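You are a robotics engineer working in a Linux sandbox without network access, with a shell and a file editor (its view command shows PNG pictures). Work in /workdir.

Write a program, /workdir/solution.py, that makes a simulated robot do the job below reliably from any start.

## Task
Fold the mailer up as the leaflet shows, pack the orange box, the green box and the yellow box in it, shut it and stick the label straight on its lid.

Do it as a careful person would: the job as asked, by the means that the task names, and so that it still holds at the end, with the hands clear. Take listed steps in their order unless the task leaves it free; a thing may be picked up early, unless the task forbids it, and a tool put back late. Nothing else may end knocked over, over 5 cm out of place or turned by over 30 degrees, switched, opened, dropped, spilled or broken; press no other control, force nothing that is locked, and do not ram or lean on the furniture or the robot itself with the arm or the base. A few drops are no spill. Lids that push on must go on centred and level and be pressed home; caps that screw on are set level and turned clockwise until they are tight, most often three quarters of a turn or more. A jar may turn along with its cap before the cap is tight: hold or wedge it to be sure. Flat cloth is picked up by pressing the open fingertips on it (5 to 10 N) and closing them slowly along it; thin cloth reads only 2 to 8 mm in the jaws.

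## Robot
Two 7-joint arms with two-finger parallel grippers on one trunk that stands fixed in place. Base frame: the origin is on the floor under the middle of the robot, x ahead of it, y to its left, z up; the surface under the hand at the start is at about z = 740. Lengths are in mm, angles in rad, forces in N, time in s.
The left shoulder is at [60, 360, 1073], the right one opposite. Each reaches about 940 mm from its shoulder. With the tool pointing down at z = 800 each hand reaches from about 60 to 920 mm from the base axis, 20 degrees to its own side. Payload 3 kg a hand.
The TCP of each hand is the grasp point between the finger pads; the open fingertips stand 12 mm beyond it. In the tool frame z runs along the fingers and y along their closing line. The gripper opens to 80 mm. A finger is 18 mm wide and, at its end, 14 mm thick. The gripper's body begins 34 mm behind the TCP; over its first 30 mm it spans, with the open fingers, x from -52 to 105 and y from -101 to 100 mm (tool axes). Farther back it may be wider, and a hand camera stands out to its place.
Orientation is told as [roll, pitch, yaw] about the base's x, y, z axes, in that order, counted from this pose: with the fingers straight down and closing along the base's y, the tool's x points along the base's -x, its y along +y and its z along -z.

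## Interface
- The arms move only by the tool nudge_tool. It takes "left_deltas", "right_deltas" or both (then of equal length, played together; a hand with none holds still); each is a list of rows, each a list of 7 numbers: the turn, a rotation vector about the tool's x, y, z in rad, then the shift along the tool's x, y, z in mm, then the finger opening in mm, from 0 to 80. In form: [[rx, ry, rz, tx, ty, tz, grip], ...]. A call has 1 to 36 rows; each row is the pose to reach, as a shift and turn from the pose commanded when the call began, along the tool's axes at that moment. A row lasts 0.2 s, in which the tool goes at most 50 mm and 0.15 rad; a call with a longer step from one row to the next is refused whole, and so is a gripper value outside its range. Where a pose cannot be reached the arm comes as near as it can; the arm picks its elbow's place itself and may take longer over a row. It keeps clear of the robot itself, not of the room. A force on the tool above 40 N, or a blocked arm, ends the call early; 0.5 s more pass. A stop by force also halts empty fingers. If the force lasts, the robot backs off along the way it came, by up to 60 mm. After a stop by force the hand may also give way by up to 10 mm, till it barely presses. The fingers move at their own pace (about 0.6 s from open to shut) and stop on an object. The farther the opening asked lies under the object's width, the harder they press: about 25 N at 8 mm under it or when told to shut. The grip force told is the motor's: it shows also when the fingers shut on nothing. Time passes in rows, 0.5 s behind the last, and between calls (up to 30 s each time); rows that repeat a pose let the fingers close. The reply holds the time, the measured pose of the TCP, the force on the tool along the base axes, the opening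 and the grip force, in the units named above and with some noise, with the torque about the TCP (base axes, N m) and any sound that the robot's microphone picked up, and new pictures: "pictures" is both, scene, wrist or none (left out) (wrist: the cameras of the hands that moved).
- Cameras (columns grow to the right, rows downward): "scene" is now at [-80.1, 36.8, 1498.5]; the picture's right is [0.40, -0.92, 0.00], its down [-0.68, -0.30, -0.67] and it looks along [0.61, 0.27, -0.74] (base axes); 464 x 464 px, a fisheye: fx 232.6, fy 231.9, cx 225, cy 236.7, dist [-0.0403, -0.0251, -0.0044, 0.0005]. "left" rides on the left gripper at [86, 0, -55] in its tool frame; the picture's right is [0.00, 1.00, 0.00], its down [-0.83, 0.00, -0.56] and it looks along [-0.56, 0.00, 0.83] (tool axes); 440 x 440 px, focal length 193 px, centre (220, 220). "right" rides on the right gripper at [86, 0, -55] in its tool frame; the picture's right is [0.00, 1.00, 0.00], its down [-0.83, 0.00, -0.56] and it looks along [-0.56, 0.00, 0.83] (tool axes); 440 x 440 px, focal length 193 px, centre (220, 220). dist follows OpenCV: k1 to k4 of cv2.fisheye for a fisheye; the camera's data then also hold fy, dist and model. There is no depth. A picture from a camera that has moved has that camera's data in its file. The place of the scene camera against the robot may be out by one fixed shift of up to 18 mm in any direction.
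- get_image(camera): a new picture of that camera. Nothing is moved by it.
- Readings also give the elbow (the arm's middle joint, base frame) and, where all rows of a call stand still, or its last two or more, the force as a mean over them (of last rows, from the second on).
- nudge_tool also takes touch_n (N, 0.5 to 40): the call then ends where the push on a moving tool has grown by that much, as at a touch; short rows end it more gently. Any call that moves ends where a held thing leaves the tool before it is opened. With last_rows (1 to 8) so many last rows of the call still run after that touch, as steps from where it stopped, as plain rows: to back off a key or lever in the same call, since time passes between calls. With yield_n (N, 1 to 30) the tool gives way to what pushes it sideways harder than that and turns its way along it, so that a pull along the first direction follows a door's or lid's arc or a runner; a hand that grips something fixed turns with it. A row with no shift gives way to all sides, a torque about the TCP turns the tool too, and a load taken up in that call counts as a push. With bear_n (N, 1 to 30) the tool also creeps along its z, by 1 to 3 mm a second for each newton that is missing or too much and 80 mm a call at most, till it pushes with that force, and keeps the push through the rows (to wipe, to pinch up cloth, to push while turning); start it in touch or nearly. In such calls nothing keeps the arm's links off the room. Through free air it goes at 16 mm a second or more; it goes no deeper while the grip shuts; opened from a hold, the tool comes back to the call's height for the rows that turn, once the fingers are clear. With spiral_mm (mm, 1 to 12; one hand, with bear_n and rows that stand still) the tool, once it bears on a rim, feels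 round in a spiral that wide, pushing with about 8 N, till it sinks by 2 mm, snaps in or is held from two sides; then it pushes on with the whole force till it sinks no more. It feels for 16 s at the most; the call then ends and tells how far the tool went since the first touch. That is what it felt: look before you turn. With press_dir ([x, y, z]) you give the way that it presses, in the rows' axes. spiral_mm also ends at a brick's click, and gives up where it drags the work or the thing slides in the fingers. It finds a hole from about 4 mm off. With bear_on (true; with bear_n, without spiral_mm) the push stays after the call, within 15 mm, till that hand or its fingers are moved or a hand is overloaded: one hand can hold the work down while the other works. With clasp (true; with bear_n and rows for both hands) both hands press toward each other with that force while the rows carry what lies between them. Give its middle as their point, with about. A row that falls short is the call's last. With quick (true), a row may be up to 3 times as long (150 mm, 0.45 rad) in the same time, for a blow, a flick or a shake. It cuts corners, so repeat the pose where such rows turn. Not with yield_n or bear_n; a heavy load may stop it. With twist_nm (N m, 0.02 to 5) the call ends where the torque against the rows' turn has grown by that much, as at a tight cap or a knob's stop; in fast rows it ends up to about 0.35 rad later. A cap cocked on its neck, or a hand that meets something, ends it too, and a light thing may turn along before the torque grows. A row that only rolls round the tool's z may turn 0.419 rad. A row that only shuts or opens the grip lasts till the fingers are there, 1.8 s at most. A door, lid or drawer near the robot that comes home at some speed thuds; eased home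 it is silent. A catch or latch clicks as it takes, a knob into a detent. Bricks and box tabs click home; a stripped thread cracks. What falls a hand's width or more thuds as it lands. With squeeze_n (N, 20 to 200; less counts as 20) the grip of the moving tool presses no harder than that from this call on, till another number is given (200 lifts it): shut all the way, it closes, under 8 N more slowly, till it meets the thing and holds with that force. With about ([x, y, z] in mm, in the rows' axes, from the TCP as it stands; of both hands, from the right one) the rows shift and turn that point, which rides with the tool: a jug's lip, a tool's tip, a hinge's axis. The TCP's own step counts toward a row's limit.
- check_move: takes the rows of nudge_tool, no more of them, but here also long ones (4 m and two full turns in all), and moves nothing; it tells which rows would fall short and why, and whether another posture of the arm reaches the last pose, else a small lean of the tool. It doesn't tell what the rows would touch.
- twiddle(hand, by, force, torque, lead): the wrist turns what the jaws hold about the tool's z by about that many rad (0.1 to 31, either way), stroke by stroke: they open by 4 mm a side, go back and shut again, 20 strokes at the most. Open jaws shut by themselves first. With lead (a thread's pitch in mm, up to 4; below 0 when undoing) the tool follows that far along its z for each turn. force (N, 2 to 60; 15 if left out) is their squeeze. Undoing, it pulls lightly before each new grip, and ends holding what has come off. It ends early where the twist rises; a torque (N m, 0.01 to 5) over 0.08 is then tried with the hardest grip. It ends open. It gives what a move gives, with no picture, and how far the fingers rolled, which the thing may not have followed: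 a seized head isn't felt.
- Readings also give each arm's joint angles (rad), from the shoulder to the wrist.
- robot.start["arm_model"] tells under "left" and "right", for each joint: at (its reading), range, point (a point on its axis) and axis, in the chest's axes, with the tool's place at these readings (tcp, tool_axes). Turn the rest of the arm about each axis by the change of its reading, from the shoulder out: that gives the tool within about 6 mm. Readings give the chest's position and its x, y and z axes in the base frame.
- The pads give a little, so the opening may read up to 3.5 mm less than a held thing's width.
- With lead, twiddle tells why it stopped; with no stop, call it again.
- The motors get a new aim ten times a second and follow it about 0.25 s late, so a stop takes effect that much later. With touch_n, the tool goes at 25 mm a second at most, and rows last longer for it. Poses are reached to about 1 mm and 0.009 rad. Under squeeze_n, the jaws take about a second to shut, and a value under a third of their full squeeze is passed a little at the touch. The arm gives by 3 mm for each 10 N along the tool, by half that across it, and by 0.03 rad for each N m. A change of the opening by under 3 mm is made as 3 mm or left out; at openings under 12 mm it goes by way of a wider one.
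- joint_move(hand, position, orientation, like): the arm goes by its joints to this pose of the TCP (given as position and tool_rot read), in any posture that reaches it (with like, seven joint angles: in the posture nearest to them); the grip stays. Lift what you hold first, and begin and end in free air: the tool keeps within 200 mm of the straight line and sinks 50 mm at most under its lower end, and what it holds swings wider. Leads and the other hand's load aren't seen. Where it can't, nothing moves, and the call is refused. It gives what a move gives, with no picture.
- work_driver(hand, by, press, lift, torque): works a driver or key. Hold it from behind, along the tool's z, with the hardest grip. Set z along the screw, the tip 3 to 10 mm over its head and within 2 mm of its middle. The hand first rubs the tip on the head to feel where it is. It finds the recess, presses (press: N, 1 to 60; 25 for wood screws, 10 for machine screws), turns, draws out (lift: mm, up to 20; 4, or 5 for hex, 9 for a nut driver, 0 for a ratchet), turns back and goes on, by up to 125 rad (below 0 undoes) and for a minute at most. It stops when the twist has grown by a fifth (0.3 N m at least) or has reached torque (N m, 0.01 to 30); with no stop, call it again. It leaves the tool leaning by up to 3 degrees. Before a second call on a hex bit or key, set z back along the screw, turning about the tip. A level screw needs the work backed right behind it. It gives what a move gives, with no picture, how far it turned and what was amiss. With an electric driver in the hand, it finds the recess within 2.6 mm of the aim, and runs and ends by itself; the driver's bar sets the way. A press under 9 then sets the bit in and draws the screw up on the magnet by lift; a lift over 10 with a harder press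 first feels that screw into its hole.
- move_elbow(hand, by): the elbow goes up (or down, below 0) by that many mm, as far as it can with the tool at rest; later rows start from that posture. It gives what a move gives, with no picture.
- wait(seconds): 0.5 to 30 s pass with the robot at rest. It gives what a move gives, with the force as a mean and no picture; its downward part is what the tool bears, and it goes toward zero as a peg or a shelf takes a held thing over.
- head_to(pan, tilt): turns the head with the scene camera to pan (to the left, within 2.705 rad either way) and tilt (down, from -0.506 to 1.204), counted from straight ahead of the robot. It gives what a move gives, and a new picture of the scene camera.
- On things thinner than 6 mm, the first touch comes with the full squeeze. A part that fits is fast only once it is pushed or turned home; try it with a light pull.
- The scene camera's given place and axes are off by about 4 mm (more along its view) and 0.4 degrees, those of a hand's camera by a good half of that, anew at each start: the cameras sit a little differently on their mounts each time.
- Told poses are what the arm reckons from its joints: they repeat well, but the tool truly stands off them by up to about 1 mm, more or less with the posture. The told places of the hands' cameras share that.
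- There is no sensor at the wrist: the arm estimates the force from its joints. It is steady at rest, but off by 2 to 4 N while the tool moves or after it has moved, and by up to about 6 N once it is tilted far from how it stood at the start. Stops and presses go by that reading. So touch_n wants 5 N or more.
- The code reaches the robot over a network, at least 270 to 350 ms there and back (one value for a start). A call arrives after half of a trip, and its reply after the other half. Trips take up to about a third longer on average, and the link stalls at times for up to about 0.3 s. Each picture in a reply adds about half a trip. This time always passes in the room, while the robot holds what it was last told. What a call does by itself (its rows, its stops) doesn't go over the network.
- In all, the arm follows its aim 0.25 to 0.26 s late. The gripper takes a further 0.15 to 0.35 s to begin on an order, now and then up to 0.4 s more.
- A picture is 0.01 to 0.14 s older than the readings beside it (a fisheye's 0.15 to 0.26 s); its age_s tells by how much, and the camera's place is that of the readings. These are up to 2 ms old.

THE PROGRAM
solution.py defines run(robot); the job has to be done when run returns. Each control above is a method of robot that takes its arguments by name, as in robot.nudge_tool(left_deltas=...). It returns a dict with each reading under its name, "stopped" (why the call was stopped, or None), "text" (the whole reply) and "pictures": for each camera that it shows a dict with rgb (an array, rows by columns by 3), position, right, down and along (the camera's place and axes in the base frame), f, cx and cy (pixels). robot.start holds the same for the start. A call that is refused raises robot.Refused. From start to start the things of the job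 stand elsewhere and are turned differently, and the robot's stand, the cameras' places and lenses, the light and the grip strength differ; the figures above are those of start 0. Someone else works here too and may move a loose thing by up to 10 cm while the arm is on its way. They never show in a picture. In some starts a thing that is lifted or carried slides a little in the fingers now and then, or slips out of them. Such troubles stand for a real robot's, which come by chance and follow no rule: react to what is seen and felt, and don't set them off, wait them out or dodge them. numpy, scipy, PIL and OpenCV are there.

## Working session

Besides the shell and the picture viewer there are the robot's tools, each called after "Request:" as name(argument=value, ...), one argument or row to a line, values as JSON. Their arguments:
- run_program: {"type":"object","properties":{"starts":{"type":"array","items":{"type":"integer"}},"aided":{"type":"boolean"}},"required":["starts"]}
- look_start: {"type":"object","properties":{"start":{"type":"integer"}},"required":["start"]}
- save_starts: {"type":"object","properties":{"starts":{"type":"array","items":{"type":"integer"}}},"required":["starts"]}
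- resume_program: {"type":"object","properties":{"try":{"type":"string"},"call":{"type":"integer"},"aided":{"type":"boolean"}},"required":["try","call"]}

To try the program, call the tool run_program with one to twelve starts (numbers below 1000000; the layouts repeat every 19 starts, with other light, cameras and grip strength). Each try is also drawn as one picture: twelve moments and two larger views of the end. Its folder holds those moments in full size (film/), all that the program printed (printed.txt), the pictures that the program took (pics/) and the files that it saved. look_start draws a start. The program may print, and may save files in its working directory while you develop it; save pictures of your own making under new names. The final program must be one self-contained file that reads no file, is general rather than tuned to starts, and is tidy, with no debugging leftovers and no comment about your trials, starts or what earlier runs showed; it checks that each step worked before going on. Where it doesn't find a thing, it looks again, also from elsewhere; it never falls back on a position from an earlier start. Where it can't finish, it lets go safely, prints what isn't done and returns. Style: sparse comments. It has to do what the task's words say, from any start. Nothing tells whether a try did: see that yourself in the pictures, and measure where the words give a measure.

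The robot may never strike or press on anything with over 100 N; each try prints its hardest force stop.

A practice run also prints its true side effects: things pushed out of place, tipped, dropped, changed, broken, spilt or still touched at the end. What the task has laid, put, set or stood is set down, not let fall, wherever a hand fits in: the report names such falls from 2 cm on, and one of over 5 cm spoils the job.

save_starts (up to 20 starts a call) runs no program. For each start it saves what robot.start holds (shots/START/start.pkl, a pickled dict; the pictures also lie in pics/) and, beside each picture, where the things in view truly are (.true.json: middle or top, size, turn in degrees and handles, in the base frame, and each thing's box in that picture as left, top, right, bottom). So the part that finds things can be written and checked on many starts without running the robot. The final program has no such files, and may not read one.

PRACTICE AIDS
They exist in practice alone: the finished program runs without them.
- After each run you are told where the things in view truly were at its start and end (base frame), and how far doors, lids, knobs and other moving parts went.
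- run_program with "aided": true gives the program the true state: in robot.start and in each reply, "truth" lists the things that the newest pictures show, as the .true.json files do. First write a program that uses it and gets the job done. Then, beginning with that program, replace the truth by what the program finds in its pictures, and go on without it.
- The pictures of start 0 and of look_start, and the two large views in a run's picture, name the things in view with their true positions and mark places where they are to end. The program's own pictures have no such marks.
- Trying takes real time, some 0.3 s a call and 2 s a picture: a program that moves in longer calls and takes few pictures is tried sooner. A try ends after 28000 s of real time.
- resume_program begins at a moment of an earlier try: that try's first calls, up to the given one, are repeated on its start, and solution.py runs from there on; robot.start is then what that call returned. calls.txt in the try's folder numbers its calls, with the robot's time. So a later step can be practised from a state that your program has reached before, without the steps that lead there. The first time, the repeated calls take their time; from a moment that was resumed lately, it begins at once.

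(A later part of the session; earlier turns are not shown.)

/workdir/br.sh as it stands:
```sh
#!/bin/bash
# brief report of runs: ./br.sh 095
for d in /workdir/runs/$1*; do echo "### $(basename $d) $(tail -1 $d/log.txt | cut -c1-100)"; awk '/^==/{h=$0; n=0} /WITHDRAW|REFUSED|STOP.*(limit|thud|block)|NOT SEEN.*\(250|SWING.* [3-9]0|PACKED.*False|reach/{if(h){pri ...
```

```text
truly, at the start (base frame, mm): mailer middle [518.0, 72.0, 741.0], turned -101.0 degrees; orange box middle [513.0, -297.0, 756.0], turned -102.0 degrees; mailer inside top [522.0, 71.0, 743.0], turned -101.0 degrees; green box middle [594.0, -318.0, 756.0], turned -109.0 degrees; yellow box middle [676.0, -340.0, 756.0], turned -103.0 degrees; label middle [610.0, 390.0, 815.0], turned -115.0 degrees; mailer left front ear middle [448.0, 211.0, 741.0], turned to -0.0 degrees (shut 90.0, open 0.0); mailer left outer wall middle [545.0, 204.0, 741.0], turned to 0.0 degrees (shut 90.0, open 0.0); mailer left wall top middle [553.0, 243.0, 741.0], turned to 0.0 degrees (shut 90.0, open 0.0); mailer front wall middle [422.0, 91.0, 741.0], turned to 0.0 degrees (shut 90.0, open 0.0); mailer left inner wall middle [561.0, 282.0, 741.0], turned to 0.0 degrees (shut 90.0, open 0.0); service kit board middle [595.0, -319.0, 744.0], turned -105.0 degrees; mailer left back ear middle [637.0, 173.0, 741.0], turned to 0.0 degrees (shut 90.0, open 0.0); mailer back wall middle [614.0, 52.0, 741.0], turned to -0.0 degrees (shut 90.0, open 0.0); label feeder middle [634.0, 379.0, 777.0], turned -115.0 degrees; mailer right inner wall middle [476.0, -138.0, 741.0], turned to 0.0 degrees (shut 90.0, open 0.0)
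truly, at the end (base frame, mm): label middle [474.0, 80.0, 814.0], turned -81.0 degrees; service kit board middle [595.0, -319.0, 744.0], turned -105.0 degrees; label feeder middle [634.0, 379.0, 777.0], turned -115.0 degrees; mailer left wall top middle [459.0, 177.0, 814.0], turned to 91.2 degrees (shut 90.0, open 0.0); mailer right wall top middle [488.0, -11.0, 814.0], turned to 93.8 degrees (shut 90.0, open 0.0); mailer left outer wall middle [459.0, 181.0, 778.0], turned to 89.6 degrees (shut 90.0, open 0.0); mailer right outer wall middle [489.0, -14.0, 778.0], turned to 89.6 degrees (shut 90.0, open 0.0); mailer left lid wing middle [462.0, 169.0, 785.0], turned to 90.6 degrees (shut 90.0, open 0.0); mailer left inner wall middle [460.0, 174.0, 778.0], turned to 88.3 degrees (shut 90.0, open 0.0); mailer right inner wall middle [488.0, -7.0, 778.0], turned to 85.6 degrees (shut 90.0, open 0.0); mailer lid middle [475.0, 83.0, 812.0], turned to 91.5 degrees (shut 90.0, open 0.0); mailer back wall middle [534.0, 93.0, 778.0], turned to 90.7 degrees (shut 90.0, open 0.0); mailer front wall middle [413.0, 74.0, 778.0], turned to 89.4 degrees (shut 90.0, open 0.0)
truly, parts that move: mailer left front ear turns from 90 (shut) to 0 (open) degrees: -0 at the start, -41.6 to 149 on the way, 89.6 at the end; mailer left outer wall turns from 90 (shut) to 0 (open) degrees: 0 at the start, -0.1 to 90.4 on the way, 89.6 at the end; mailer left wall top turns from 90 (shut) to 0 (open) degrees: 0 at the start, -0.9 to 94.9 on the way, 91.2 at the end; mailer front wall turns from 90 (shut) to 0 (open) degrees: 0 at the start, 0 to 150.4 on the way, 89.4 at the end; mailer left inner wall turns from 90 (shut) to 0 (open) degrees: 0 at the start, 0 to 134.1 on the way,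 88.3 at the end; mailer left back ear turns from 90 (shut) to 0 (open) degrees: 0 at the start, -16.5 to 145.5 on the way, 89.6 at the end; mailer back wall turns from 90 (shut) to 0 (open) degrees: -0 at the start, -0 to 143.4 on the way, 90.7 at the end; mailer right inner wall turns from 90 (shut) to 0 (open) degrees: 0 at the start, 0 to 105.2 on the way, 85.6 at the end
done

start 49: the program ran to its end; ended at 1055 s after 301 calls; force stops 0; side effects: none; picture: runs/109_start49/film.png
truly, at the start (base frame, mm): mailer middle [569.0, -42.0, 741.0], turned -61.0 degrees; orange box middle [620.0, -495.0, 756.0], turned 28.0 degrees; mailer inside top [572.0, -40.0, 743.0], turned -61.0 degrees; green box middle [584.0, -419.0, 756.0], turned 21.0 degrees; yellow box middle [548.0, -343.0, 756.0], turned 27.0 degrees; label middle [651.0, 325.0, 815.0], turned -71.0 degrees; mailer left outer wall middle [502.0, 75.0, 741.0], turned to 0.0 degrees (shut 90.0, open 0.0); mailer left wall top middle [483.0, 110.0, 741.0], turned to 0.0 degrees (shut 90.0, open 0.0); mailer left inner wall middle [464.0, 144.0, 741.0], turned to 0.0 degrees (shut 90.0, open 0.0); mailer left front ear middle [424.0, 17.0, 741.0], turned to -0.0 degrees (shut 90.0, open 0.0); mailer left back ear middle [593.0, 112.0, 741.0], turned to 0.0 degrees (shut 90.0, open 0.0); mailer front wall middle [483.0, -90.0, 741.0], turned to 0.0 degrees (shut 90.0, open 0.0); service kit board middle [584.0, -418.0, 744.0], turned 25.0 degrees; mailer back wall middle [654.0, 6.0, 741.0], turned to -0.0 degrees (shut 90.0, open 0.0); mailer right front ear middle [545.0, -197.0, 741.0], turned to -0.0 degrees (shut 90.0, open 0.0); mailer left lid wing middle [682.0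, 153.0, 741.0], turned to 0.0 degrees (shut 90.0, open 0.0)
truly, at the end (base frame, mm): label middle [487.0, -1.0, 814.0], turned -88.0 degrees; service kit board middle [573.0, -422.0, 744.0], turned 30.0 degrees; label feeder middle [676.0, 333.0, 777.0], turned -71.0 degrees; mailer left wall top middle [483.0, 94.0, 814.0], turned to 92.5 degrees (shut 90.0, open 0.0); mailer right wall top middle [491.0, -97.0, 815.0], turned to 82.7 degrees (shut 90.0, open 0.0); mailer left outer wall middle [483.0, 97.0, 778.0], turned to 89.6 degrees (shut 90.0, open 0.0); mailer right outer wall middle [491.0, -100.0, 778.0], turned to 89.7 degrees (shut 90.0, open 0.0); mailer left lid wing middle [485.0, 86.0, 785.0], turned to 90.0 degrees (shut 90.0, open 0.0); mailer left inner wall middle [483.0, 90.0, 778.0], turned to 87.0 degrees (shut 90.0, open 0.0); mailer right inner wall middle [491.0, -93.0, 779.0], turned to 96.7 degrees (shut 90.0, open 0.0); mailer lid middle [488.0, -1.0, 812.0], turned to 91.5 degrees (shut 90.0, open 0.0); mailer back wall middle [548.0, 1.0, 778.0], turned to 90.7 degrees (shut 90.0, open 0.0); mailer front wall middle [425.0, -4.0, 778.0], turned to 89.4 degrees (shut 90.0, open 0.0)
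truly, parts that move: mailer left outer wall turns from 90 (shut) to 0 (open) degrees: 0 at the start, -0.3 to 90.4 on the way, 89.6 at the end; mailer left wall top turns from 90 (shut) to 0 (open) degrees: 0 at the start, -0.9 to 94.8 on the way, 92.5 at the end; mailer left inner wall turns from 90 (shut) to 0 (open) degrees: 0 at the start, 0 to 133.2 on the way, 87 at the end; mailer left front ear turns from 90 (shut) to 0 (open) degrees: -0 at the start, -35.2 to 148.1 on the way, 89.5 at the end; mailer left back ear turns from 90 (shut) to 0 (open) degrees: 0 at the start, -19.6 to 146.4 on the way, 89.6 at the end; mailer front wall turns from 90 (shut) to 0 (open) degrees: 0 at the start, 0 to 150.1 on the way, 89.4 at the end; mailer back wall turns from 90 (shut) to 0 (open) degrees: -0 at the start, -0 to 144.5 on the way, 90.7 at the end; mailer right front ear turns from 90 (shut) to 0 (open) degrees: -0 at the start, -35.2 to 149.5 on the way, 89.6 at the end
done

start 57: the program ran to its end; ended at 1029 s after 282 calls; force stops 0; side effects: none; picture: runs/109_start57/film.png
truly, at the start (base frame, mm): mailer middle [523.0, 65.0, 741.0], turned -95.0 degrees; orange box middle [584.0, -273.0, 756.0], turned -84.0 degrees; mailer inside top [527.0, 64.0, 743.0], turned -95.0 degrees; green box middle [668.0, -269.0, 756.0], turned -91.0 degrees; yellow box middle [752.0, -264.0, 756.0], turned -85.0 degrees; label middle [661.0, 444.0, 815.0], turned -91.0 degrees; service kit board middle [669.0, -268.0, 744.0], turned -87.0 degrees; mailer left outer wall middle [534.0, 199.0, 741.0], turned to 0.0 degrees (shut 90.0, open 0.0); mailer left front ear middle [437.0, 195.0, 741.0], turned to -0.0 degrees (shut 90.0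, open 0.0); mailer left wall top middle [537.0, 239.0, 741.0], turned to 0.0 degrees (shut 90.0, open 0.0); mailer front wall middle [426.0, 72.0, 741.0], turned to 0.0 degrees (shut 90.0, open 0.0); mailer left inner wall middle [540.0, 278.0, 741.0], turned to 0.0 degrees (shut 90.0, open 0.0); mailer left back ear middle [629.0, 179.0, 741.0], turned to 0.0 degrees (shut 90.0, open 0.0); mailer right inner wall middle [506.0, -149.0, 741.0], turned to 0.0 degrees (shut 90.0, open 0.0); mailer back wall middle [621.0, 57.0, 741.0], turned to -0.0 degrees (shut 90.0, open 0.0); mailer right wall top middle [509.0, -110.0, 741.0], turned to 0.0 degrees (shut 90.0, open 0.0)
truly, at the end (base frame, mm): label middle [479.0, 64.0, 814.0], turned -79.0 degrees; mailer right wall top middle [495.0, -28.0, 815.0], turned to 79.1 degrees (shut 90.0, open 0.0); mailer right lid wing middle [495.0, -20.0, 785.0], turned to 89.2 degrees (shut 90.0, open 0.0); mailer right outer wall middle [495.0, -31.0, 778.0], turned to 89.7 degrees (shut 90.0, open 0.0); mailer right inner wall middle [494.0, -25.0, 780.0], turned to 100.2 degrees (shut 90.0, open 0.0); mailer lid middle [479.0, 66.0, 812.0], turned to 91.5 degrees (shut 90.0, open 0.0); mailer front wall middle [417.0, 55.0, 778.0], turned to 89.4 degrees (shut 90.0, open 0.0); mailer back wall middle [538.0, 76.0, 778.0], turned to 90.7 degrees (shut 90.0, open 0.0); service kit board middle [669.0, -268.0, 744.0], turned -87.0 degrees; mailer left wall top middle [462.0, 159.0, 815.0], turned to 84.0 degrees (shut 90.0, open 0.0); label feeder middle [687.0, 444.0, 777.0], turned -91.0 degrees; mailer left outer wall middle [461.0, 163.0, 778.0], turned to 89.7 degrees (shut 90.0, open 0.0); mailer left lid wing middle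 [465.0, 151.0, 785.0], turned to 90.3 degrees (shut 90.0, open 0.0); mailer left inner wall middle [462.0, 156.0, 779.0], turned to 95.4 degrees (shut 90.0, open 0.0)
truly, parts that move: mailer left outer wall turns from 90 (shut) to 0 (open) degrees: 0 at the start, -0.5 to 90.4 on the way, 89.7 at the end; mailer left front ear turns from 90 (shut) to 0 (open) degrees: -0 at the start, -44.1 to 148.6 on the way, 89.6 at the end; mailer left wall top turns from 90 (shut) to 0 (open) degrees: 0 at the start, -0.9 to 86.7 on the way, 84 at the end; mailer front wall turns from 90 (shut) to 0 (open) degrees: 0 at the start, 0 to 151 on the way, 89.4 at the end; mailer left inner wall turns from 90 (shut) to 0 (open) degrees: 0 at the start, 0 to 132.3 on the way, 95.4 at the end; mailer left back ear turns from 90 (shut) to 0 (open) degrees: 0 at the start, -18.9 to 146.6 on the way, 89.6 at the end; mailer right inner wall turns from 90 (shut) to 0 (open) degrees: 0 at the start, 0 to 133.3 on the way, 100.2 at the end; mailer back wall turns from 90 (shut) to 0 (open) degrees: -0 at the start, -0 to 144.4 on the way, 90.7 at the end
done

start 58: the program ran to its end; ended at 552 s after 148 calls; force stops 0; side effects: none; picture: runs/109_start58/film.png
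truly, at the start (base frame, mm): mailer middle [483.0, 99.0, 741.0], turned -61.0 degrees; orange box middle [537.0, -299.0, 756.0], turned -84.0 degrees; mailer inside top [486.0, 101.0, 743.0], turned -61.0 degrees; green box middle [621.0, -295.0, 756.0], turned -91.0 degrees; yellow box middle [705.0, -290.0, 756.0], turned -85.0 degrees; label middle [591.0, 443.0, 815.0], turned -96.0 degrees; mailer left lid wing middle [597.0, 294.0, 741.0], turned to 0.0 degrees (shut 90.0, open 0.0); mailer left back ear middle [507.0, 254.0, 741.0], turned to 0.0 degrees (shut 90.0, open 0.0); mailer lid middle [652.0, 195.0, 741.0], turned to -0.0 degrees (shut 90.0, open 0.0); mailer back wall middle [568.0, 147.0, 741.0], turned to -0.0 degrees (shut 90.0, open 0.0); service kit board middle [622.0, -295.0, 744.0], turned -87.0 degrees; label feeder middle [617.0, 440.0, 777.0], turned -96.0 degrees; mailer left outer wall middle [417.0, 217.0, 741.0], turned to 0.0 degrees (shut 90.0, open 0.0); mailer left wall top middle [397.0, 252.0, 741.0], turned to 0.0 degrees (shut 90.0, open 0.0); mailer tuck flap middle [733.0, 240.0, 741.0], turned to -0.0 degrees (shut 90.0, open 0.0); mailer left inner wall middle [378.0, 286.0, 741.0], turned to 0.0 degrees (shut 90.0, open 0.0)
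truly, at the end (base frame, mm): mailer middle [400.0, 43.0, 802.0], turned -88.0 degrees; orange box middle [537.0, -299.0, 756.0], turned -84.0 degrees; mailer inside top [402.0, 43.0, 799.0], turned -88.0 degrees; green box middle [621.0, -295.0, 756.0], turned -91.0 degrees; yellow box middle [705.0, -290.0, 756.0], turned -85.0 degrees; label middle [591.0, 443.0, 815.0], turned -96.0 degrees; mailer right front ear middle [433.0, -50.0, 840.0], turned to 90.7 degrees (shut 90.0, open 0.0); mailer left wall top middle [455.0, 188.0, 812.0], turned to 36.9 degrees (shut 90.0, open 0.0); mailer right inner wall middle [412.0, -170.0, 803.0], turned to 0.9 degrees (shut 90.0, open 0.0); mailer right wall top middle [409.0, -131.0, 803.0], turned to 0.9 degrees (shut 90.0, open 0.0); mailer left inner wall middle [470.0, 155.0, 814.0], turned to 73.3 degrees (shut 90.0, open 0.0); mailer left front ear middle [425.0, 140.0, 840.0], turned to 88.0 degrees (shut 90.0, open 0.0); mailer right outer wall middle [406.0, -91.0, 802.0], turned to 1.3 degrees (shut 90.0, open 0.0); mailer left outer wall middle [424.0, 165.0, 807.0], turned to 52.4 degrees (shut 90.0, open 0.0); label feeder middle [617.0, 440.0, 777.0], turned -96.0 degrees; mailer front wall middle [426.0, 44.0, 868.0], turned to 91.1 degrees (shut 90.0, open 0.0)
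truly, parts that move: mailer left lid wing turns from 90 (shut) to 0 (open) degrees: 0 at the start, -1.3 to 5.9 on the way, -0.1 at the end; mailer left back ear turns from 90 (shut) to 0 (open) degrees: 0 at the start, -19.1 to 147.5 on the way, 85.4 at the end; mailer lid turns from 90 (shut) to 0 (open) degrees: -0 at the start, -1.8 to 10.3 on the way, -0.2 at the end; mailer back wall turns from 90 (shut) to 0 (open) degrees: -0 at the start, -0 to 144.4 on the way, 84.1 at the end; mailer left outer wall turns from 90 (shut) to 0 (open) degrees: 0 at the start, -1.2 to 90.4 on the way, 52.4 at the end; mailer left wall top turns from 90 (shut) to 0 (open) degrees: 0 at the start, -0.9 to 69.1 on the way, 36.9 at the end; mailer tuck flap turns from 90 (shut) to 0 (open) degrees: -0 at the start, -1.2 to -0 on the way, -0.9 at the end; mailer left inner wall turns from 90 (shut) to 0 (open) degrees: 0 at the start, 0 to 135.4 on the way, 73.3 at the end
Stopped in 8 fold and lock the left wall: the mailer cannot be made out

start 59: the program ran to its end; ended at 1055 s after 308 calls; force stops 0; side effects: none; picture: runs/109_start59/film.png
truly, at the start (base frame, mm): mailer middle [455.0, -37.0, 741.0], turned -91.0 degrees; orange box middle [673.0, -384.0, 756.0], turned 88.0 degrees; mailer inside top [459.0, -37.0, 743.0], turned -91.0 degrees; green box middle [590.0, -376.0, 756.0], turned 81.0 degrees; yellow box middle [506.0, -368.0, 756.0], turned 87.0 degrees; label middle [618.0, 248.0, 815.0], turned -61.0 degrees; mailer left back ear middle [554.0, 84.0, 741.0], turned to 0.0 degrees (shut 90.0, open 0.0); mailer left lid wing middle [651.0, 74.0, 741.0], turned to 0.0 degrees (shut 90.0, open 0.0); label feeder middle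 [641.0, 260.0, 777.0], turned -61.0 degrees; mailer left outer wall middle [457.0, 98.0, 741.0], turned to 0.0 degrees (shut 90.0, open 0.0); mailer left wall top middle [458.0, 138.0, 741.0], turned to 0.0 degrees (shut 90.0, open 0.0); mailer left inner wall middle [458.0, 177.0, 741.0], turned to 0.0 degrees (shut 90.0, open 0.0); mailer back wall middle [553.0, -39.0, 741.0], turned to -0.0 degrees (shut 90.0, open 0.0); service kit board middle [589.0, -376.0, 744.0], turned 85.0 degrees; mailer lid middle [650.0, -40.0, 741.0], turned to -0.0 degrees (shut 90.0, open 0.0); mailer right inner wall middle [452.0, -251.0, 741.0], turned to 0.0 degrees (shut 90.0, open 0.0)
truly, at the end (base frame, mm): label middle [474.0, -56.0, 814.0], turned -80.0 degrees; service kit board middle [589.0, -380.0, 744.0], turned 86.0 degrees; label feeder middle [641.0, 260.0, 777.0], turned -61.0 degrees; mailer left wall top middle [458.0, 39.0, 814.0], turned to 91.6 degrees (shut 90.0, open 0.0); mailer right wall top middle [492.0, -149.0, 815.0], turned to 79.2 degrees (shut 90.0, open 0.0); mailer left outer wall middle [458.0, 42.0, 778.0], turned to 89.6 degrees (shut 90.0, open 0.0); mailer right outer wall middle [493.0, -152.0, 778.0], turned to 89.7 degrees (shut 90.0, open 0.0); mailer left lid wing middle [461.0, 31.0, 785.0], turned to 90.2 degrees (shut 90.0, open 0.0); mailer left inner wall middle [459.0, 35.0, 778.0], turned to 87.8 degrees (shut 90.0, open 0.0); mailer right inner wall middle [491.0, -145.0, 780.0], turned to 100.1 degrees (shut 90.0, open 0.0); mailer lid middle [476.0, -55.0, 812.0], turned to 91.5 degrees (shut 90.0, open 0.0); mailer back wall middle [535.0, -44.0, 778.0], turned to 90.7 degrees (shut 90.0, open 0.0); mailer front wall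 middle [414.0, -66.0, 778.0], turned to 89.4 degrees (shut 90.0, open 0.0)
truly, parts that move: mailer left back ear turns from 90 (shut) to 0 (open) degrees: 0 at the start, -19.1 to 146.5 on the way, 89.6 at the end; mailer left lid wing turns from 90 (shut) to 0 (open) degrees: 0 at the start, -1.4 to 155 on the way, 90.2 at the end; mailer left outer wall turns from 90 (shut) to 0 (open) degrees: 0 at the start, 0 to 90.4 on the way, 89.6 at the end; mailer left wall top turns from 90 (shut) to 0 (open) degrees: 0 at the start, -0.9 to 94.9 on the way, 91.6 at the end; mailer left inner wall turns from 90 (shut) to 0 (open) degrees: 0 at the start, 0 to 135.4 on the way, 87.8 at the end; mailer back wall turns from 90 (shut) to 0 (open) degrees: -0 at the start, -0 to 144.4 on the way, 90.7 at the end; mailer lid turns from 90 (shut) to 0 (open) degrees: -0 at the start, -2.4 to 91.5 on the way, 91.5 at the end; mailer right inner wall turns from 90 (shut) to 0 (open) degrees: 0 at the start, 0 to 135.1 on the way, 100.1 at the end
done

start 60: the program ran to its end; ended at 1050 s after 303 calls; force stops 0; side effects: none; picture: runs/109_start60/film.png
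truly, at the start (base frame, mm): mailer middle [415.0, 44.0, 741.0], turned -103.0 degrees; orange box middle [535.0, -328.0, 756.0], turned 80.0 degrees; mailer inside top [419.0, 43.0, 743.0], turned -103.0 degrees; green box middle [453.0, -309.0, 756.0], turned 73.0 degrees; yellow box middle [371.0, -290.0, 756.0], turned 79.0 degrees; label middle [548.0, 419.0, 815.0], turned -97.0 degrees; mailer left back ear middle [537.0, 141.0, 741.0], turned to 0.0 degrees (shut 90.0, open 0.0); mailer left lid wing middle [631.0, 111.0, 741.0], turned to 0.0 degrees (shut 90.0, open 0.0); mailer back wall middle [511.0, 22.0, 741.0], turned to -0.0 degrees (shut 90.0, open 0.0); mailer left outer wall middle [446.0, 175.0, 741.0], turned to 0.0 degrees (shut 90.0, open 0.0); mailer lid middle [605.0, 0.0, 741.0], turned to -0.0 degrees (shut 90.0, open 0.0); mailer left wall top middle [455.0, 214.0, 741.0], turned to 0.0 degrees (shut 90.0, open 0.0); mailer left inner wall middle [464.0, 252.0, 741.0], turned to 0.0 degrees (shut 90.0, open 0.0); mailer tuck flap middle [695.0, -21.0, 741.0], turned to -0.0 degrees (shut 90.0, open 0.0); mailer left front ear middle [349.0, 185.0, 741.0], turned to -0.0 degrees (shut 90.0, open 0.0); service kit board middle [452.0, -309.0, 744.0], turned 77.0 degrees
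truly, at the end (base frame, mm): label middle [460.0, 54.0, 814.0], turned -86.0 degrees; mailer left wall top middle [453.0, 148.0, 815.0], turned to 81.4 degrees (shut 90.0, open 0.0); mailer left lid wing middle [455.0, 140.0, 785.0], turned to 89.5 degrees (shut 90.0, open 0.0); mailer left outer wall middle [453.0, 151.0, 778.0], turned to 89.7 degrees (shut 90.0, open 0.0); mailer left inner wall middle [453.0, 144.0, 780.0], turned to 97.9 degrees (shut 90.0, open 0.0); mailer lid middle [460.0, 53.0, 812.0], turned to 91.5 degrees (shut 90.0, open 0.0); service kit board middle [452.0, -309.0, 744.0], turned 77.0 degrees; label feeder middle [574.0, 416.0, 777.0], turned -97.0 degrees; mailer back wall middle [520.0, 57.0, 778.0], turned to 90.7 degrees (shut 90.0, open 0.0); mailer front wall middle [398.0, 48.0, 778.0], turned to 89.4 degrees (shut 90.0, open 0.0); mailer right wall top middle [466.0, -42.0, 814.0], turned to 93.5 degrees (shut 90.0, open 0.0); mailer right outer wall middle [466.0, -46.0, 778.0], turned to 89.6 degrees (shut 90.0, open 0.0); mailer right inner wall middle [466.0, -39.0, 778.0], turned to 85.9 degrees (shut 90.0, open 0.0)
truly, parts that move: mailer left back ear turns from 90 (shut) to 0 (open) degrees: 0 at the start, -20.1 to 144.3 on the way, 89.6 at the end; mailer left lid wing turns from 90 (shut) to 0 (open) degrees: 0 at the start, -1.4 to 153.6 on the way, 89.5 at the end; mailer back wall turns from 90 (shut) to 0 (open) degrees: -0 at the start, -0 to 144.8 on the way, 90.7 at the end; mailer left outer wall turns from 90 (shut) to 0 (open) degrees: 0 at the start, -0.6 to 90.4 on the way, 89.7 at the end; mailer lid turns from 90 (shut) to 0 (open) degrees: -0 at the start, -2.4 to 91.5 on the way, 91.5 at the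 end; mailer left wall top turns from 90 (shut) to 0 (open) degrees: 0 at the start, -0.9 to 85.1 on the way, 81.4 at the end; mailer left inner wall turns from 90 (shut) to 0 (open) degrees: 0 at the start, 0 to 133.9 on the way, 97.9 at the end; mailer tuck flap turns from 90 (shut) to 0 (open) degrees: -0 at the start, -1.2 to 117.9 on the way, 88.5 at the end
done

start 61: the program ran to its end; ended at 1147 s after 320 calls; force stops 1, the hardest at 41 N; side effects: none; picture: runs/109_start61/film.png
truly, at the start (base frame, mm): mailer middle [518.0, 72.0, 741.0], turned -101.0 degrees; orange box middle [513.0, -297.0, 756.0], turned -102.0 degrees; mailer inside top [522.0, 71.0, 743.0], turned -101.0 degrees; green box middle [594.0, -318.0, 756.0], turned -109.0 degrees; yellow box middle [676.0, -340.0, 756.0], turned -103.0 degrees; label middle [610.0, 390.0, 815.0], turned -115.0 degrees; service kit board middle [595.0, -319.0, 744.0], turned -105.0 degrees; mailer left back ear middle [637.0, 173.0, 741.0], turned to 0.0 degrees (shut 90.0, open 0.0); mailer left lid wing middle [731.0, 145.0, 741.0], turned to 0.0 degrees (shut 90.0, open 0.0); mailer left outer wall middle [545.0, 204.0, 741.0], turned to 0.0 degrees (shut 90.0, open 0.0); mailer left wall top middle [553.0, 243.0, 741.0], turned to 0.0 degrees (shut 90.0, open 0.0); mailer back wall middle [614.0, 52.0, 741.0], turned to -0.0 degrees (shut 90.0, open 0.0); label feeder middle [634.0, 379.0, 777.0], turned -115.0 degrees; mailer left inner wall middle [561.0, 282.0, 741.0], turned to 0.0 degrees (shut 90.0, open 0.0); mailer right inner wall middle [476.0, -138.0, 741.0], turned to 0.0 degrees (shut 90.0, open 0.0); mailer lid middle [709.0, 33.0, 741.0],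 turned to -0.0 degrees (shut 90.0, open 0.0)
truly, at the end (base frame, mm): label middle [482.0, 12.0, 814.0], turned -86.0 degrees; mailer left wall top middle [477.0, 108.0, 815.0], turned to 78.8 degrees (shut 90.0, open 0.0); mailer left outer wall middle [476.0, 111.0, 778.0], turned to 89.7 degrees (shut 90.0, open 0.0); mailer left inner wall middle [477.0, 104.0, 780.0], turned to 100.6 degrees (shut 90.0, open 0.0); mailer lid middle [483.0, 13.0, 812.0], turned to 91.5 degrees (shut 90.0, open 0.0); service kit board middle [595.0, -319.0, 744.0], turned -105.0 degrees; mailer back wall middle [543.0, 17.0, 778.0], turned to 90.7 degrees (shut 90.0, open 0.0); label feeder middle [634.0, 379.0, 777.0], turned -115.0 degrees; mailer front wall middle [420.0, 9.0, 778.0], turned to 89.4 degrees (shut 90.0, open 0.0); mailer right wall top middle [488.0, -82.0, 815.0], turned to 89.1 degrees (shut 90.0, open 0.0); mailer right outer wall middle [488.0, -85.0, 778.0], turned to 89.6 degrees (shut 90.0, open 0.0); mailer right inner wall middle [488.0, -78.0, 779.0], turned to 90.4 degrees (shut 90.0, open 0.0)
truly, parts that move: mailer left back ear turns from 90 (shut) to 0 (open) degrees: 0 at the start, -19.8 to 148.2 on the way, 89.6 at the end; mailer left lid wing turns from 90 (shut) to 0 (open) degrees: 0 at the start, -0.1 to 154.7 on the way, 90.7 at the end; mailer left outer wall turns from 90 (shut) to 0 (open) degrees: 0 at the start, -0.8 to 90.5 on the way, 89.7 at the end; mailer left wall top turns from 90 (shut) to 0 (open) degrees: 0 at the start, -1 to 82 on the way, 78.8 at the end; mailer back wall turns from 90 (shut) to 0 (open) degrees: -0 at the start, -0 to 144.7 on the way, 90.7 at the end; mailer left inner wall turns from 90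 (shut) to 0 (open) degrees: 0 at the start, 0 to 133.2 on the way, 100.6 at the end; mailer right inner wall turns from 90 (shut) to 0 (open) degrees: 0 at the start, 0 to 132.6 on the way, 90.4 at the end; mailer lid turns from 90 (shut) to 0 (open) degrees: -0 at the start, -3.1 to 91.5 on the way, 91.5 at the end
done

start 62: the program ran to its end; ended at 1088 s after 316 calls; force stops 1, the hardest at 40 N; side effects: none; picture: runs/109_start62/film.png
truly, at the start (base frame, mm): mailer middle [454.0, 56.0, 741.0], turned -129.0 degrees; orange box middle [655.0, -366.0, 756.0], turned 61.0 degrees; mailer inside top [458.0, 54.0, 743.0], turned -129.0 degrees; green box middle [584.0, -322.0, 756.0], turned 54.0 degrees; yellow box middle [512.0, -278.0, 756.0], turned 60.0 degrees; label middle [552.0, 417.0, 815.0], turned -109.0 degrees; mailer left outer wall middle [540.0, 161.0, 741.0], turned to 0.0 degrees (shut 90.0, open 0.0); mailer left wall top middle [565.0, 192.0, 741.0], turned to 0.0 degrees (shut 90.0, open 0.0); mailer left back ear middle [607.0, 90.0, 741.0], turned to 0.0 degrees (shut 90.0, open 0.0); service kit board middle [583.0, -322.0, 744.0], turned 58.0 degrees; mailer left inner wall middle [589.0, 222.0, 741.0], turned to 0.0 degrees (shut 90.0, open 0.0); mailer left front ear middle [457.0, 212.0, 741.0], turned to -0.0 degrees (shut 90.0, open 0.0); mailer back wall middle [531.0, -6.0, 741.0], turned to -0.0 degrees (shut 90.0, open 0.0); mailer left lid wing middle [678.0, 22.0, 741.0], turned to 0.0 degrees (shut 90.0, open 0.0); mailer front wall middle [379.0, 118.0, 741.0], turned to 0.0 degrees (shut 90.0, open 0.0); mailer lid middle [605.0, -67.0, 741.0], turned to -0.0 degrees (shut 90.0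, open 0.0)
truly, at the end (base frame, mm): label middle [476.0, 101.0, 814.0], turned -80.0 degrees; mailer right wall top middle [492.0, 10.0, 815.0], turned to 79.1 degrees (shut 90.0, open 0.0); mailer right lid wing middle [492.0, 18.0, 785.0], turned to 89.6 degrees (shut 90.0, open 0.0); mailer right outer wall middle [493.0, 7.0, 778.0], turned to 89.7 degrees (shut 90.0, open 0.0); mailer right inner wall middle [491.0, 14.0, 780.0], turned to 100.2 degrees (shut 90.0, open 0.0); mailer lid middle [476.0, 104.0, 812.0], turned to 91.5 degrees (shut 90.0, open 0.0); label feeder middle [577.0, 409.0, 777.0], turned -109.0 degrees; mailer front wall middle [415.0, 93.0, 778.0], turned to 89.4 degrees (shut 90.0, open 0.0); mailer back wall middle [536.0, 114.0, 778.0], turned to 90.7 degrees (shut 90.0, open 0.0); mailer left wall top middle [459.0, 197.0, 814.0], turned to 92.2 degrees (shut 90.0, open 0.0); service kit board middle [583.0, -322.0, 744.0], turned 58.0 degrees; mailer left outer wall middle [459.0, 201.0, 778.0], turned to 89.6 degrees (shut 90.0, open 0.0); mailer left lid wing middle [462.0, 190.0, 785.0], turned to 90.3 degrees (shut 90.0, open 0.0); mailer left inner wall middle [460.0, 194.0, 778.0], turned to 87.2 degrees (shut 90.0, open 0.0)
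truly, parts that move: mailer left outer wall turns from 90 (shut) to 0 (open) degrees: 0 at the start, -0.7 to 90.4 on the way, 89.6 at the end; mailer left wall top turns from 90 (shut) to 0 (open) degrees: 0 at the start, -0.9 to 94.2 on the way, 92.2 at the end; mailer left back ear turns from 90 (shut) to 0 (open) degrees: 0 at the start, -19.6 to 146.1 on the way, 89.6 at the end; mailer left inner wall turns from 90 (shut) to 0 (open) degrees: 0 at the start, 0 to 132.2 on the way, 87.2 at the end; mailer left front ear turns from 90 (shut) to 0 (open) degrees: -0 at the start, -51.9 to 146.1 on the way, 89.6 at the end; mailer back wall turns from 90 (shut) to 0 (open) degrees: -0 at the start, -0 to 144.6 on the way, 90.7 at the end; mailer left lid wing turns from 90 (shut) to 0 (open) degrees: 0 at the start, -1.5 to 156.1 on the way, 90.3 at the end; mailer front wall turns from 90 (shut) to 0 (open) degrees: 0 at the start, 0 to 153.2 on the way, 89.4 at the end
done

start 63: the program ran to its end; ended at 1213 s after 345 calls; force stops 3, the hardest at 41 N; side effects: none; picture: runs/109_start63/film.png
truly, at the start (base frame, mm): mailer middle [523.0, 58.0, 741.0], turned -118.0 degrees; orange box middle [450.0, -262.0, 756.0], turned -98.0 degrees; mailer inside top [527.0, 56.0, 743.0], turned -118.0 degrees; green box middle [533.0, -278.0, 756.0], turned -105.0 degrees; yellow box middle [616.0, -293.0, 756.0], turned -99.0 degrees; label middle [588.0, 479.0, 815.0], turned -79.0 degrees; mailer left front ear middle [494.0, 212.0, 741.0], turned to -0.0 degrees (shut 90.0, open 0.0); service kit board middle [534.0, -278.0, 744.0], turned -101.0 degrees; mailer left outer wall middle [586.0, 178.0, 741.0], turned to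 0.0 degrees (shut 90.0, open 0.0); mailer left wall top middle [604.0, 213.0, 741.0], turned to 0.0 degrees (shut 90.0, open 0.0); mailer left inner wall middle [622.0, 248.0, 741.0], turned to 0.0 degrees (shut 90.0, open 0.0); mailer front wall middle [437.0, 104.0, 741.0], turned to 0.0 degrees (shut 90.0, open 0.0); mailer right lid wing middle [643.0, -133.0, 741.0], turned to 0.0 degrees (shut 90.0, open 0.0); mailer left back ear middle [666.0, 122.0, 741.0], turned to 0.0 degrees (shut 90.0, open 0.0); mailer right back ear middle [552.0, -95.0, 741.0], turned to 0.0 degrees (shut 90.0, open 0.0); mailer right inner wall middle [424.0, -131.0, 741.0], turned to 0.0 degrees (shut 90.0, open 0.0)
truly, at the end (base frame, mm): label middle [446.0, 114.0, 814.0], turned -85.0 degrees; service kit board middle [534.0, -278.0, 744.0], turned -101.0 degrees; label feeder middle [613.0, 484.0, 777.0], turned -79.0 degrees; mailer left wall top middle [437.0, 208.0, 814.0], turned to 92.5 degrees (shut 90.0, open 0.0); mailer right wall top middle [452.0, 19.0, 815.0], turned to 81.8 degrees (shut 90.0, open 0.0); mailer left outer wall middle [437.0, 212.0, 778.0], turned to 89.6 degrees (shut 90.0, open 0.0); mailer left lid wing middle [439.0, 200.0, 785.0], turned to 89.9 degrees (shut 90.0, open 0.0); mailer right outer wall middle [452.0, 15.0, 778.0], turned to 89.7 degrees (shut 90.0, open 0.0); mailer left inner wall middle [437.0, 205.0, 778.0], turned to 86.9 degrees (shut 90.0, open 0.0); mailer right inner wall middle [452.0, 22.0, 780.0], turned to 97.6 degrees (shut 90.0, open 0.0); mailer lid middle [445.0, 114.0, 812.0], turned to 91.5 degrees (shut 90.0, open 0.0); mailer back wall middle [505.0, 118.0, 778.0], turned to 90.7 degrees (shut 90.0, open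 0.0); mailer front wall middle [383.0, 109.0, 778.0], turned to 89.4 degrees (shut 90.0, open 0.0)
truly, parts that move: mailer left front ear turns from 90 (shut) to 0 (open) degrees: -0 at the start, -50.5 to 152.5 on the way, 89.6 at the end; mailer left outer wall turns from 90 (shut) to 0 (open) degrees: 0 at the start, -1 to 90.4 on the way, 89.6 at the end; mailer left wall top turns from 90 (shut) to 0 (open) degrees: 0 at the start, -1 to 94.8 on the way, 92.5 at the end; mailer left inner wall turns from 90 (shut) to 0 (open) degrees: 0 at the start, 0 to 129.4 on the way, 86.9 at the end; mailer front wall turns from 90 (shut) to 0 (open) degrees: 0 at the start, 0 to 152.8 on the way, 89.4 at the end; mailer right lid wing turns from 90 (shut) to 0 (open) degrees: 0 at the start, -2.5 to 153.2 on the way, 89.2 at the end; mailer left back ear turns from 90 (shut) to 0 (open) degrees: 0 at the start, -18.5 to 148.8 on the way, 89.6 at the end; mailer right back ear turns from 90 (shut) to 0 (open) degrees: 0 at the start, -18.5 to 146.7 on the way, 89.6 at the end
done
```

```bash
cd /workdir; ./br.sh 109 200; sed -n '/^== 8/,$p' runs/109_start58/log.txt | cut -c1-210
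```

```text
### 109_start39 DONE
### 109_start40 DONE
### 109_start41 DONE
### 109_start42 DONE
### 109_start49 DONE
### 109_start57 DONE
### 109_start58 FAILED fold and lock the left wall the mailer cannot be made out
== 8 fold and lock the left wall call 102
   WITHDRAW the tabs did not click fold_wall:1067 latch_wall:1149
   NOT SEEN span (250, 350) true (400.0,43.0,2.0) F=91 B=82 lFE=88 lO=52 lT=37 lI=73 rFE=91 rBE=86
   NOT SEEN span (250, 350) true (400.0,43.0,2.0) F=91 B=82 lFE=88 lO=52 lT=37 lI=73 rFE=91 rBE=86
   NOT SEEN span (250, 350) true (400.0,43.0,2.0) F=91 lFE=88 lO=52 lT=37 lI=73 rFE=91
   WITHDRAW the mailer cannot be made out run:1551 look:806
### 109_start59 DONE
### 109_start60 DONE
### 109_start61 DONE
== 8 fold and lock the left wall call 109
135 t=489 latch_wall:1136  l[12] e=1.4,-1.4,12.8 w=13.1 g=24 STOP row 12 (left hand): F 41 N 
   WITHDRAW row 12 (left hand): the force on the tool passed  fold_wall:1067 latch_wall:1136
### 109_start62 DONE
== 10 fold and lock the right wall call 167
185 t=644 lift_flap:1081  lF=1,-2,4 r[9] e=1.3,60.6,-69.9 w=0.0 STOP row 2 (left hand): F 40 N 
   WITHDRAW row 2 (left hand): the force on the tool passed i fold_wall:1063 lift_flap:1081 fly:715
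### 109_start63 DONE
== 4 raise the back wall call 28
31 t=120 lift_back:978  l[12] e=0.9,0.2,7.9 w=80.0 r[12] e=-1.0,-0.7,0.1 w=0.0 STOP row 12 (left hand): F 40 N 
   WITHDRAW row 12 (left hand): the force on the tool passed  raise_back:991 lift_back:978
== 8 fold and lock the left wall call 108
136 t=496 latch_wall:1136  l[10] e=1.8,-1.6,12.7 w=13.3 g=27 STOP row 10 (left hand): F 40 N 
   WITHDRAW row 10 (left hand): the force on the tool passed  fold_wall:1067 latch_wall:1136
159 t=575 let_go:754  lF=-7,-2,14 r[5] e=-0.2,78.7,-123.6 w=80.0 STOP row 2 (left hand): F 41 N 
   WITHDRAW row 2 (left hand): the force on the tool passed i fold_wall:1067 latch_wall:1139 let_go:754 fly:715
== 8 fold and lock the left wall call 102
   ROOM left wall now 22 best (476.9,55.0,0.0) 21
103 t=387 press:733  r[7] e=-1.3,1.9,0.2 w=79.9 
104 t=389 press:734  r[8] e=0.2,0.8,7.1 w=79.9 rF=-8,1,20 
105 t=390 press:736  r[2] e=0.2,0.7,8.9 w=79.9 rF=-7,1,25 
106 t=392 lift_flap:1075  l[4] e=-0.6,0.0,0.6 w=0.0 rF=-8,1,26 
107 t=394 skim:758  l[4] e=-0.5,0.8,0.3 w=0.0 rF=-7,1,25 
108 t=396 skim:759  l[5] e=-0.4,0.1,0.4 w=0.0 rF=-7,1,24 
109 t=399 lift_flap:1077  l[13] e=0.0,3.8,0.4 w=0.0 lF=0,11,-0 rF=-3,-3,25 
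110 t=404 lift_flap:1078  l[18] e=0.2,1.8,2.4 w=0.0 lF=2,7,5 rF=-3,-4,25 
111 t=408 lift_flap:1079  l[18] e=-0.5,-0.1,0.5 w=0.0 rF=-2,-3,25 
112 t=413 lift_flap:1080  l[20] e=-0.6,-0.4,0.1 w=0.0 rF=-2,-3,24 
113 t=416 lift_flap:1081  l[9] e=-0.2,-0.5,0.2 w=0.0 rF=-2,-3,25 
114 t=420 crease_wall:1090  l[15] e=0.6,0.8,-0.6 w=75.5 rF=-3,-4,26 
115 t=426 crease_wall:1091  l[22] e=0.0,-0.2,0.6 w=2.4 g=23 rF=-2,-4,25 
116 t=429 crease_wall:1095  l[14] e=-0.2,-0.3,1.1 w=2.4 g=23 rF=-2,-4,25 
117 t=435 crease_wall:1096  l[22] e=0.0,-0.3,0.4 w=13.6 rF=-1,-4,25 
118 t=437 roll_wall:1113  l[4] e=-0.2,0.2,0.0 w=0.0 rF=-2,-4,25 
119 t=445 roll_wall:1114  l[36] e=-0.4,0.2,0.6 w=51.7 rF=-1,-3,25 
120 t=447 roll_wall:1114  l[7] e=-0.4,-0.4,0.7 w=42.2 rF=-1,-3,24 
121 t=450 roll_wall:1115  l[10] e=0.1,-0.2,0.7 w=42.2 rF=-1,-4,25 
122 t=452 roll_wall:1116  l[4] e=-0.3,-1.2,0.3 w=20.7 STOP stopped in row 4 (left hand): the held thing left the tool; the commanded pose is now the 
123 t=454 roll_wall:1116  r[5] e=2.4,-0.3,8.9 w=79.9 rF=1,-1,23 
124 t=456 roll_wall:1116  l[2] e=0.5,-1.2,0.2 w=20.7 g=2 lF=-1,-5,3 rF=1,-1,23 
125 t=457 latch_wall:1126  lF=-1,-5,3 r[1] e=0.0,0.0,3.2 w=79.9 rF=-2,-1,12 
126 t=459 latch_wall:1127  l[6] e=-0.1,-0.2,-0.9 w=10.5 g=16 lF=0,-4,1 rF=-1,-0,11 
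127 t=463 latch_wall:1135  l[11] e=0.4,-2.3,-0.1 w=14.6 g=4 lF=1,-9,-1 rF=-0,2,10 
128 t=465 latch_wall:1136  l[12] e=0.2,-2.0,16.5 w=13.3 g=23 STOP stopped in row 2 (left hand): the held thing left the tool; the commanded pose is now the 
129 t=466 latch_wall:1136  r[2] e=0.7,1.3,3.1 w=79.9 rF=-1,1,6 
130 t=469 latch_wall:1136  l[12] e=1.2,-2.1,12.9 w=13.6 g=23 lF=-8,3,32 rF=1,1,5 
131 t=472 let_go:754  lF=-8,3,35 r[5] e=-0.8,0.2,0.2 w=79.9 
132 t=477 latch_wall:1140  lF=-8,2,31 r[22] e=1.9,0.0,-0.7 w=0.0 
133 t=480 latch_wall:1141  lF=-5,1,31 r[9] e=0.6,-0.5,0.2 w=0.0 
134 t=484 latch_wall:1144  l[15] e=2.6,-2.5,12.2 w=14.3 g=23 lF=-4,1,31 
135 t=488 latch_wall:1144  l[15] e=2.3,-2.1,12.1 w=14.3 g=23 lF=-3,3,30 
136 t=492 latch_wall:1144  l[15] e=1.9,-1.8,11.2 w=16.0 g=7 lF=-3,1,29 
137 t=496 latch_wall:1144  l[15] e=1.8,-0.3,11.5 w=16.7 g=9 lF=-7,5,31 
138 t=500 latch_wall:1144  l[15] e=1.7,-1.4,10.6 w=16.7 g=10 lF=-7,-0,28 
139 t=503 latch_wall:1144  l[15] e=2.1,0.1,10.9 w=16.7 g=10 lF=-5,4,29 
140 t=507 latch_wall:1144  l[15] e=1.8,0.1,11.3 w=16.7 g=11 lF=-5,5,30 
141 t=511 latch_wall:1144  l[15] e=1.6,-1.2,11.0 w=16.7 g=12 lF=-5,2,30 
142 t=515 latch_wall:1145  l[13] e=0.5,-0.6,-0.5 w=30.3 
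143 t=516 latch_wall:1147  r[3] e=-1.1,-0.1,-0.3 w=0.0 
   WITHDRAW the tabs did not click attempt:1374 <lambda>:1421 fold_wall:1067 latch_wall:1149
144 t=520 withdraw:773  r[13] e=0.3,0.5,-0.2 w=0.0 
145 t=524 withdraw:773  l[13] e=-1.0,-0.3,-0.1 w=29.6 
146 t=529 overview:789  l[23] e=-0.7,0.2,-0.1 w=79.6 r[23] e=-0.3,-1.1,0.1 w=79.9 
   NOT SEEN span None true (400.0,43.0,2.0) F=91 B=82 lFE=88 lO=52 lT=37 lI=73 rFE=91 rBE=86
   NOT SEEN span (250, 350) true (400.0,43.0,2.0) F=91 B=82 lFE=88 lO=52 lT=37 lI=73 rFE=91 rBE=86
147 t=537 overview:789  l[5] e=-0.4,-0.4,-0.1 w=79.6 r[5] e=-0.1,-0.3,0.0 w=79.9 
   NOT SEEN span None true (400.0,43.0,2.0) F=91 B=82 lFE=88 lO=52 lT=37 lI=73 rFE=91 rBE=86
   NOT SEEN span (250, 350) true (400.0,43.0,2.0) F=91 B=82 lFE=88 lO=52 lT=37 lI=73 rFE=91 rBE=86
148 t=552 overview:789  l[5] e=-0.2,0.4,1.0 w=79.6 r[5] e=-0.4,0.4,-0.4 w=79.9 
   NOT SEEN span None true (400.0,43.0,2.0) F=91 lFE=88 lO=52 lT=37 lI=73 rFE=91
   NOT SEEN span (250, 350) true (400.0,43.0,2.0) F=91 lFE=88 lO=52 lT=37 lI=73 rFE=91
   WITHDRAW the mailer cannot be made out run:1551 <lambda>:1395 attempt:1378 look:806
FAILED fold and lock the left wall the mailer cannot be made out
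```

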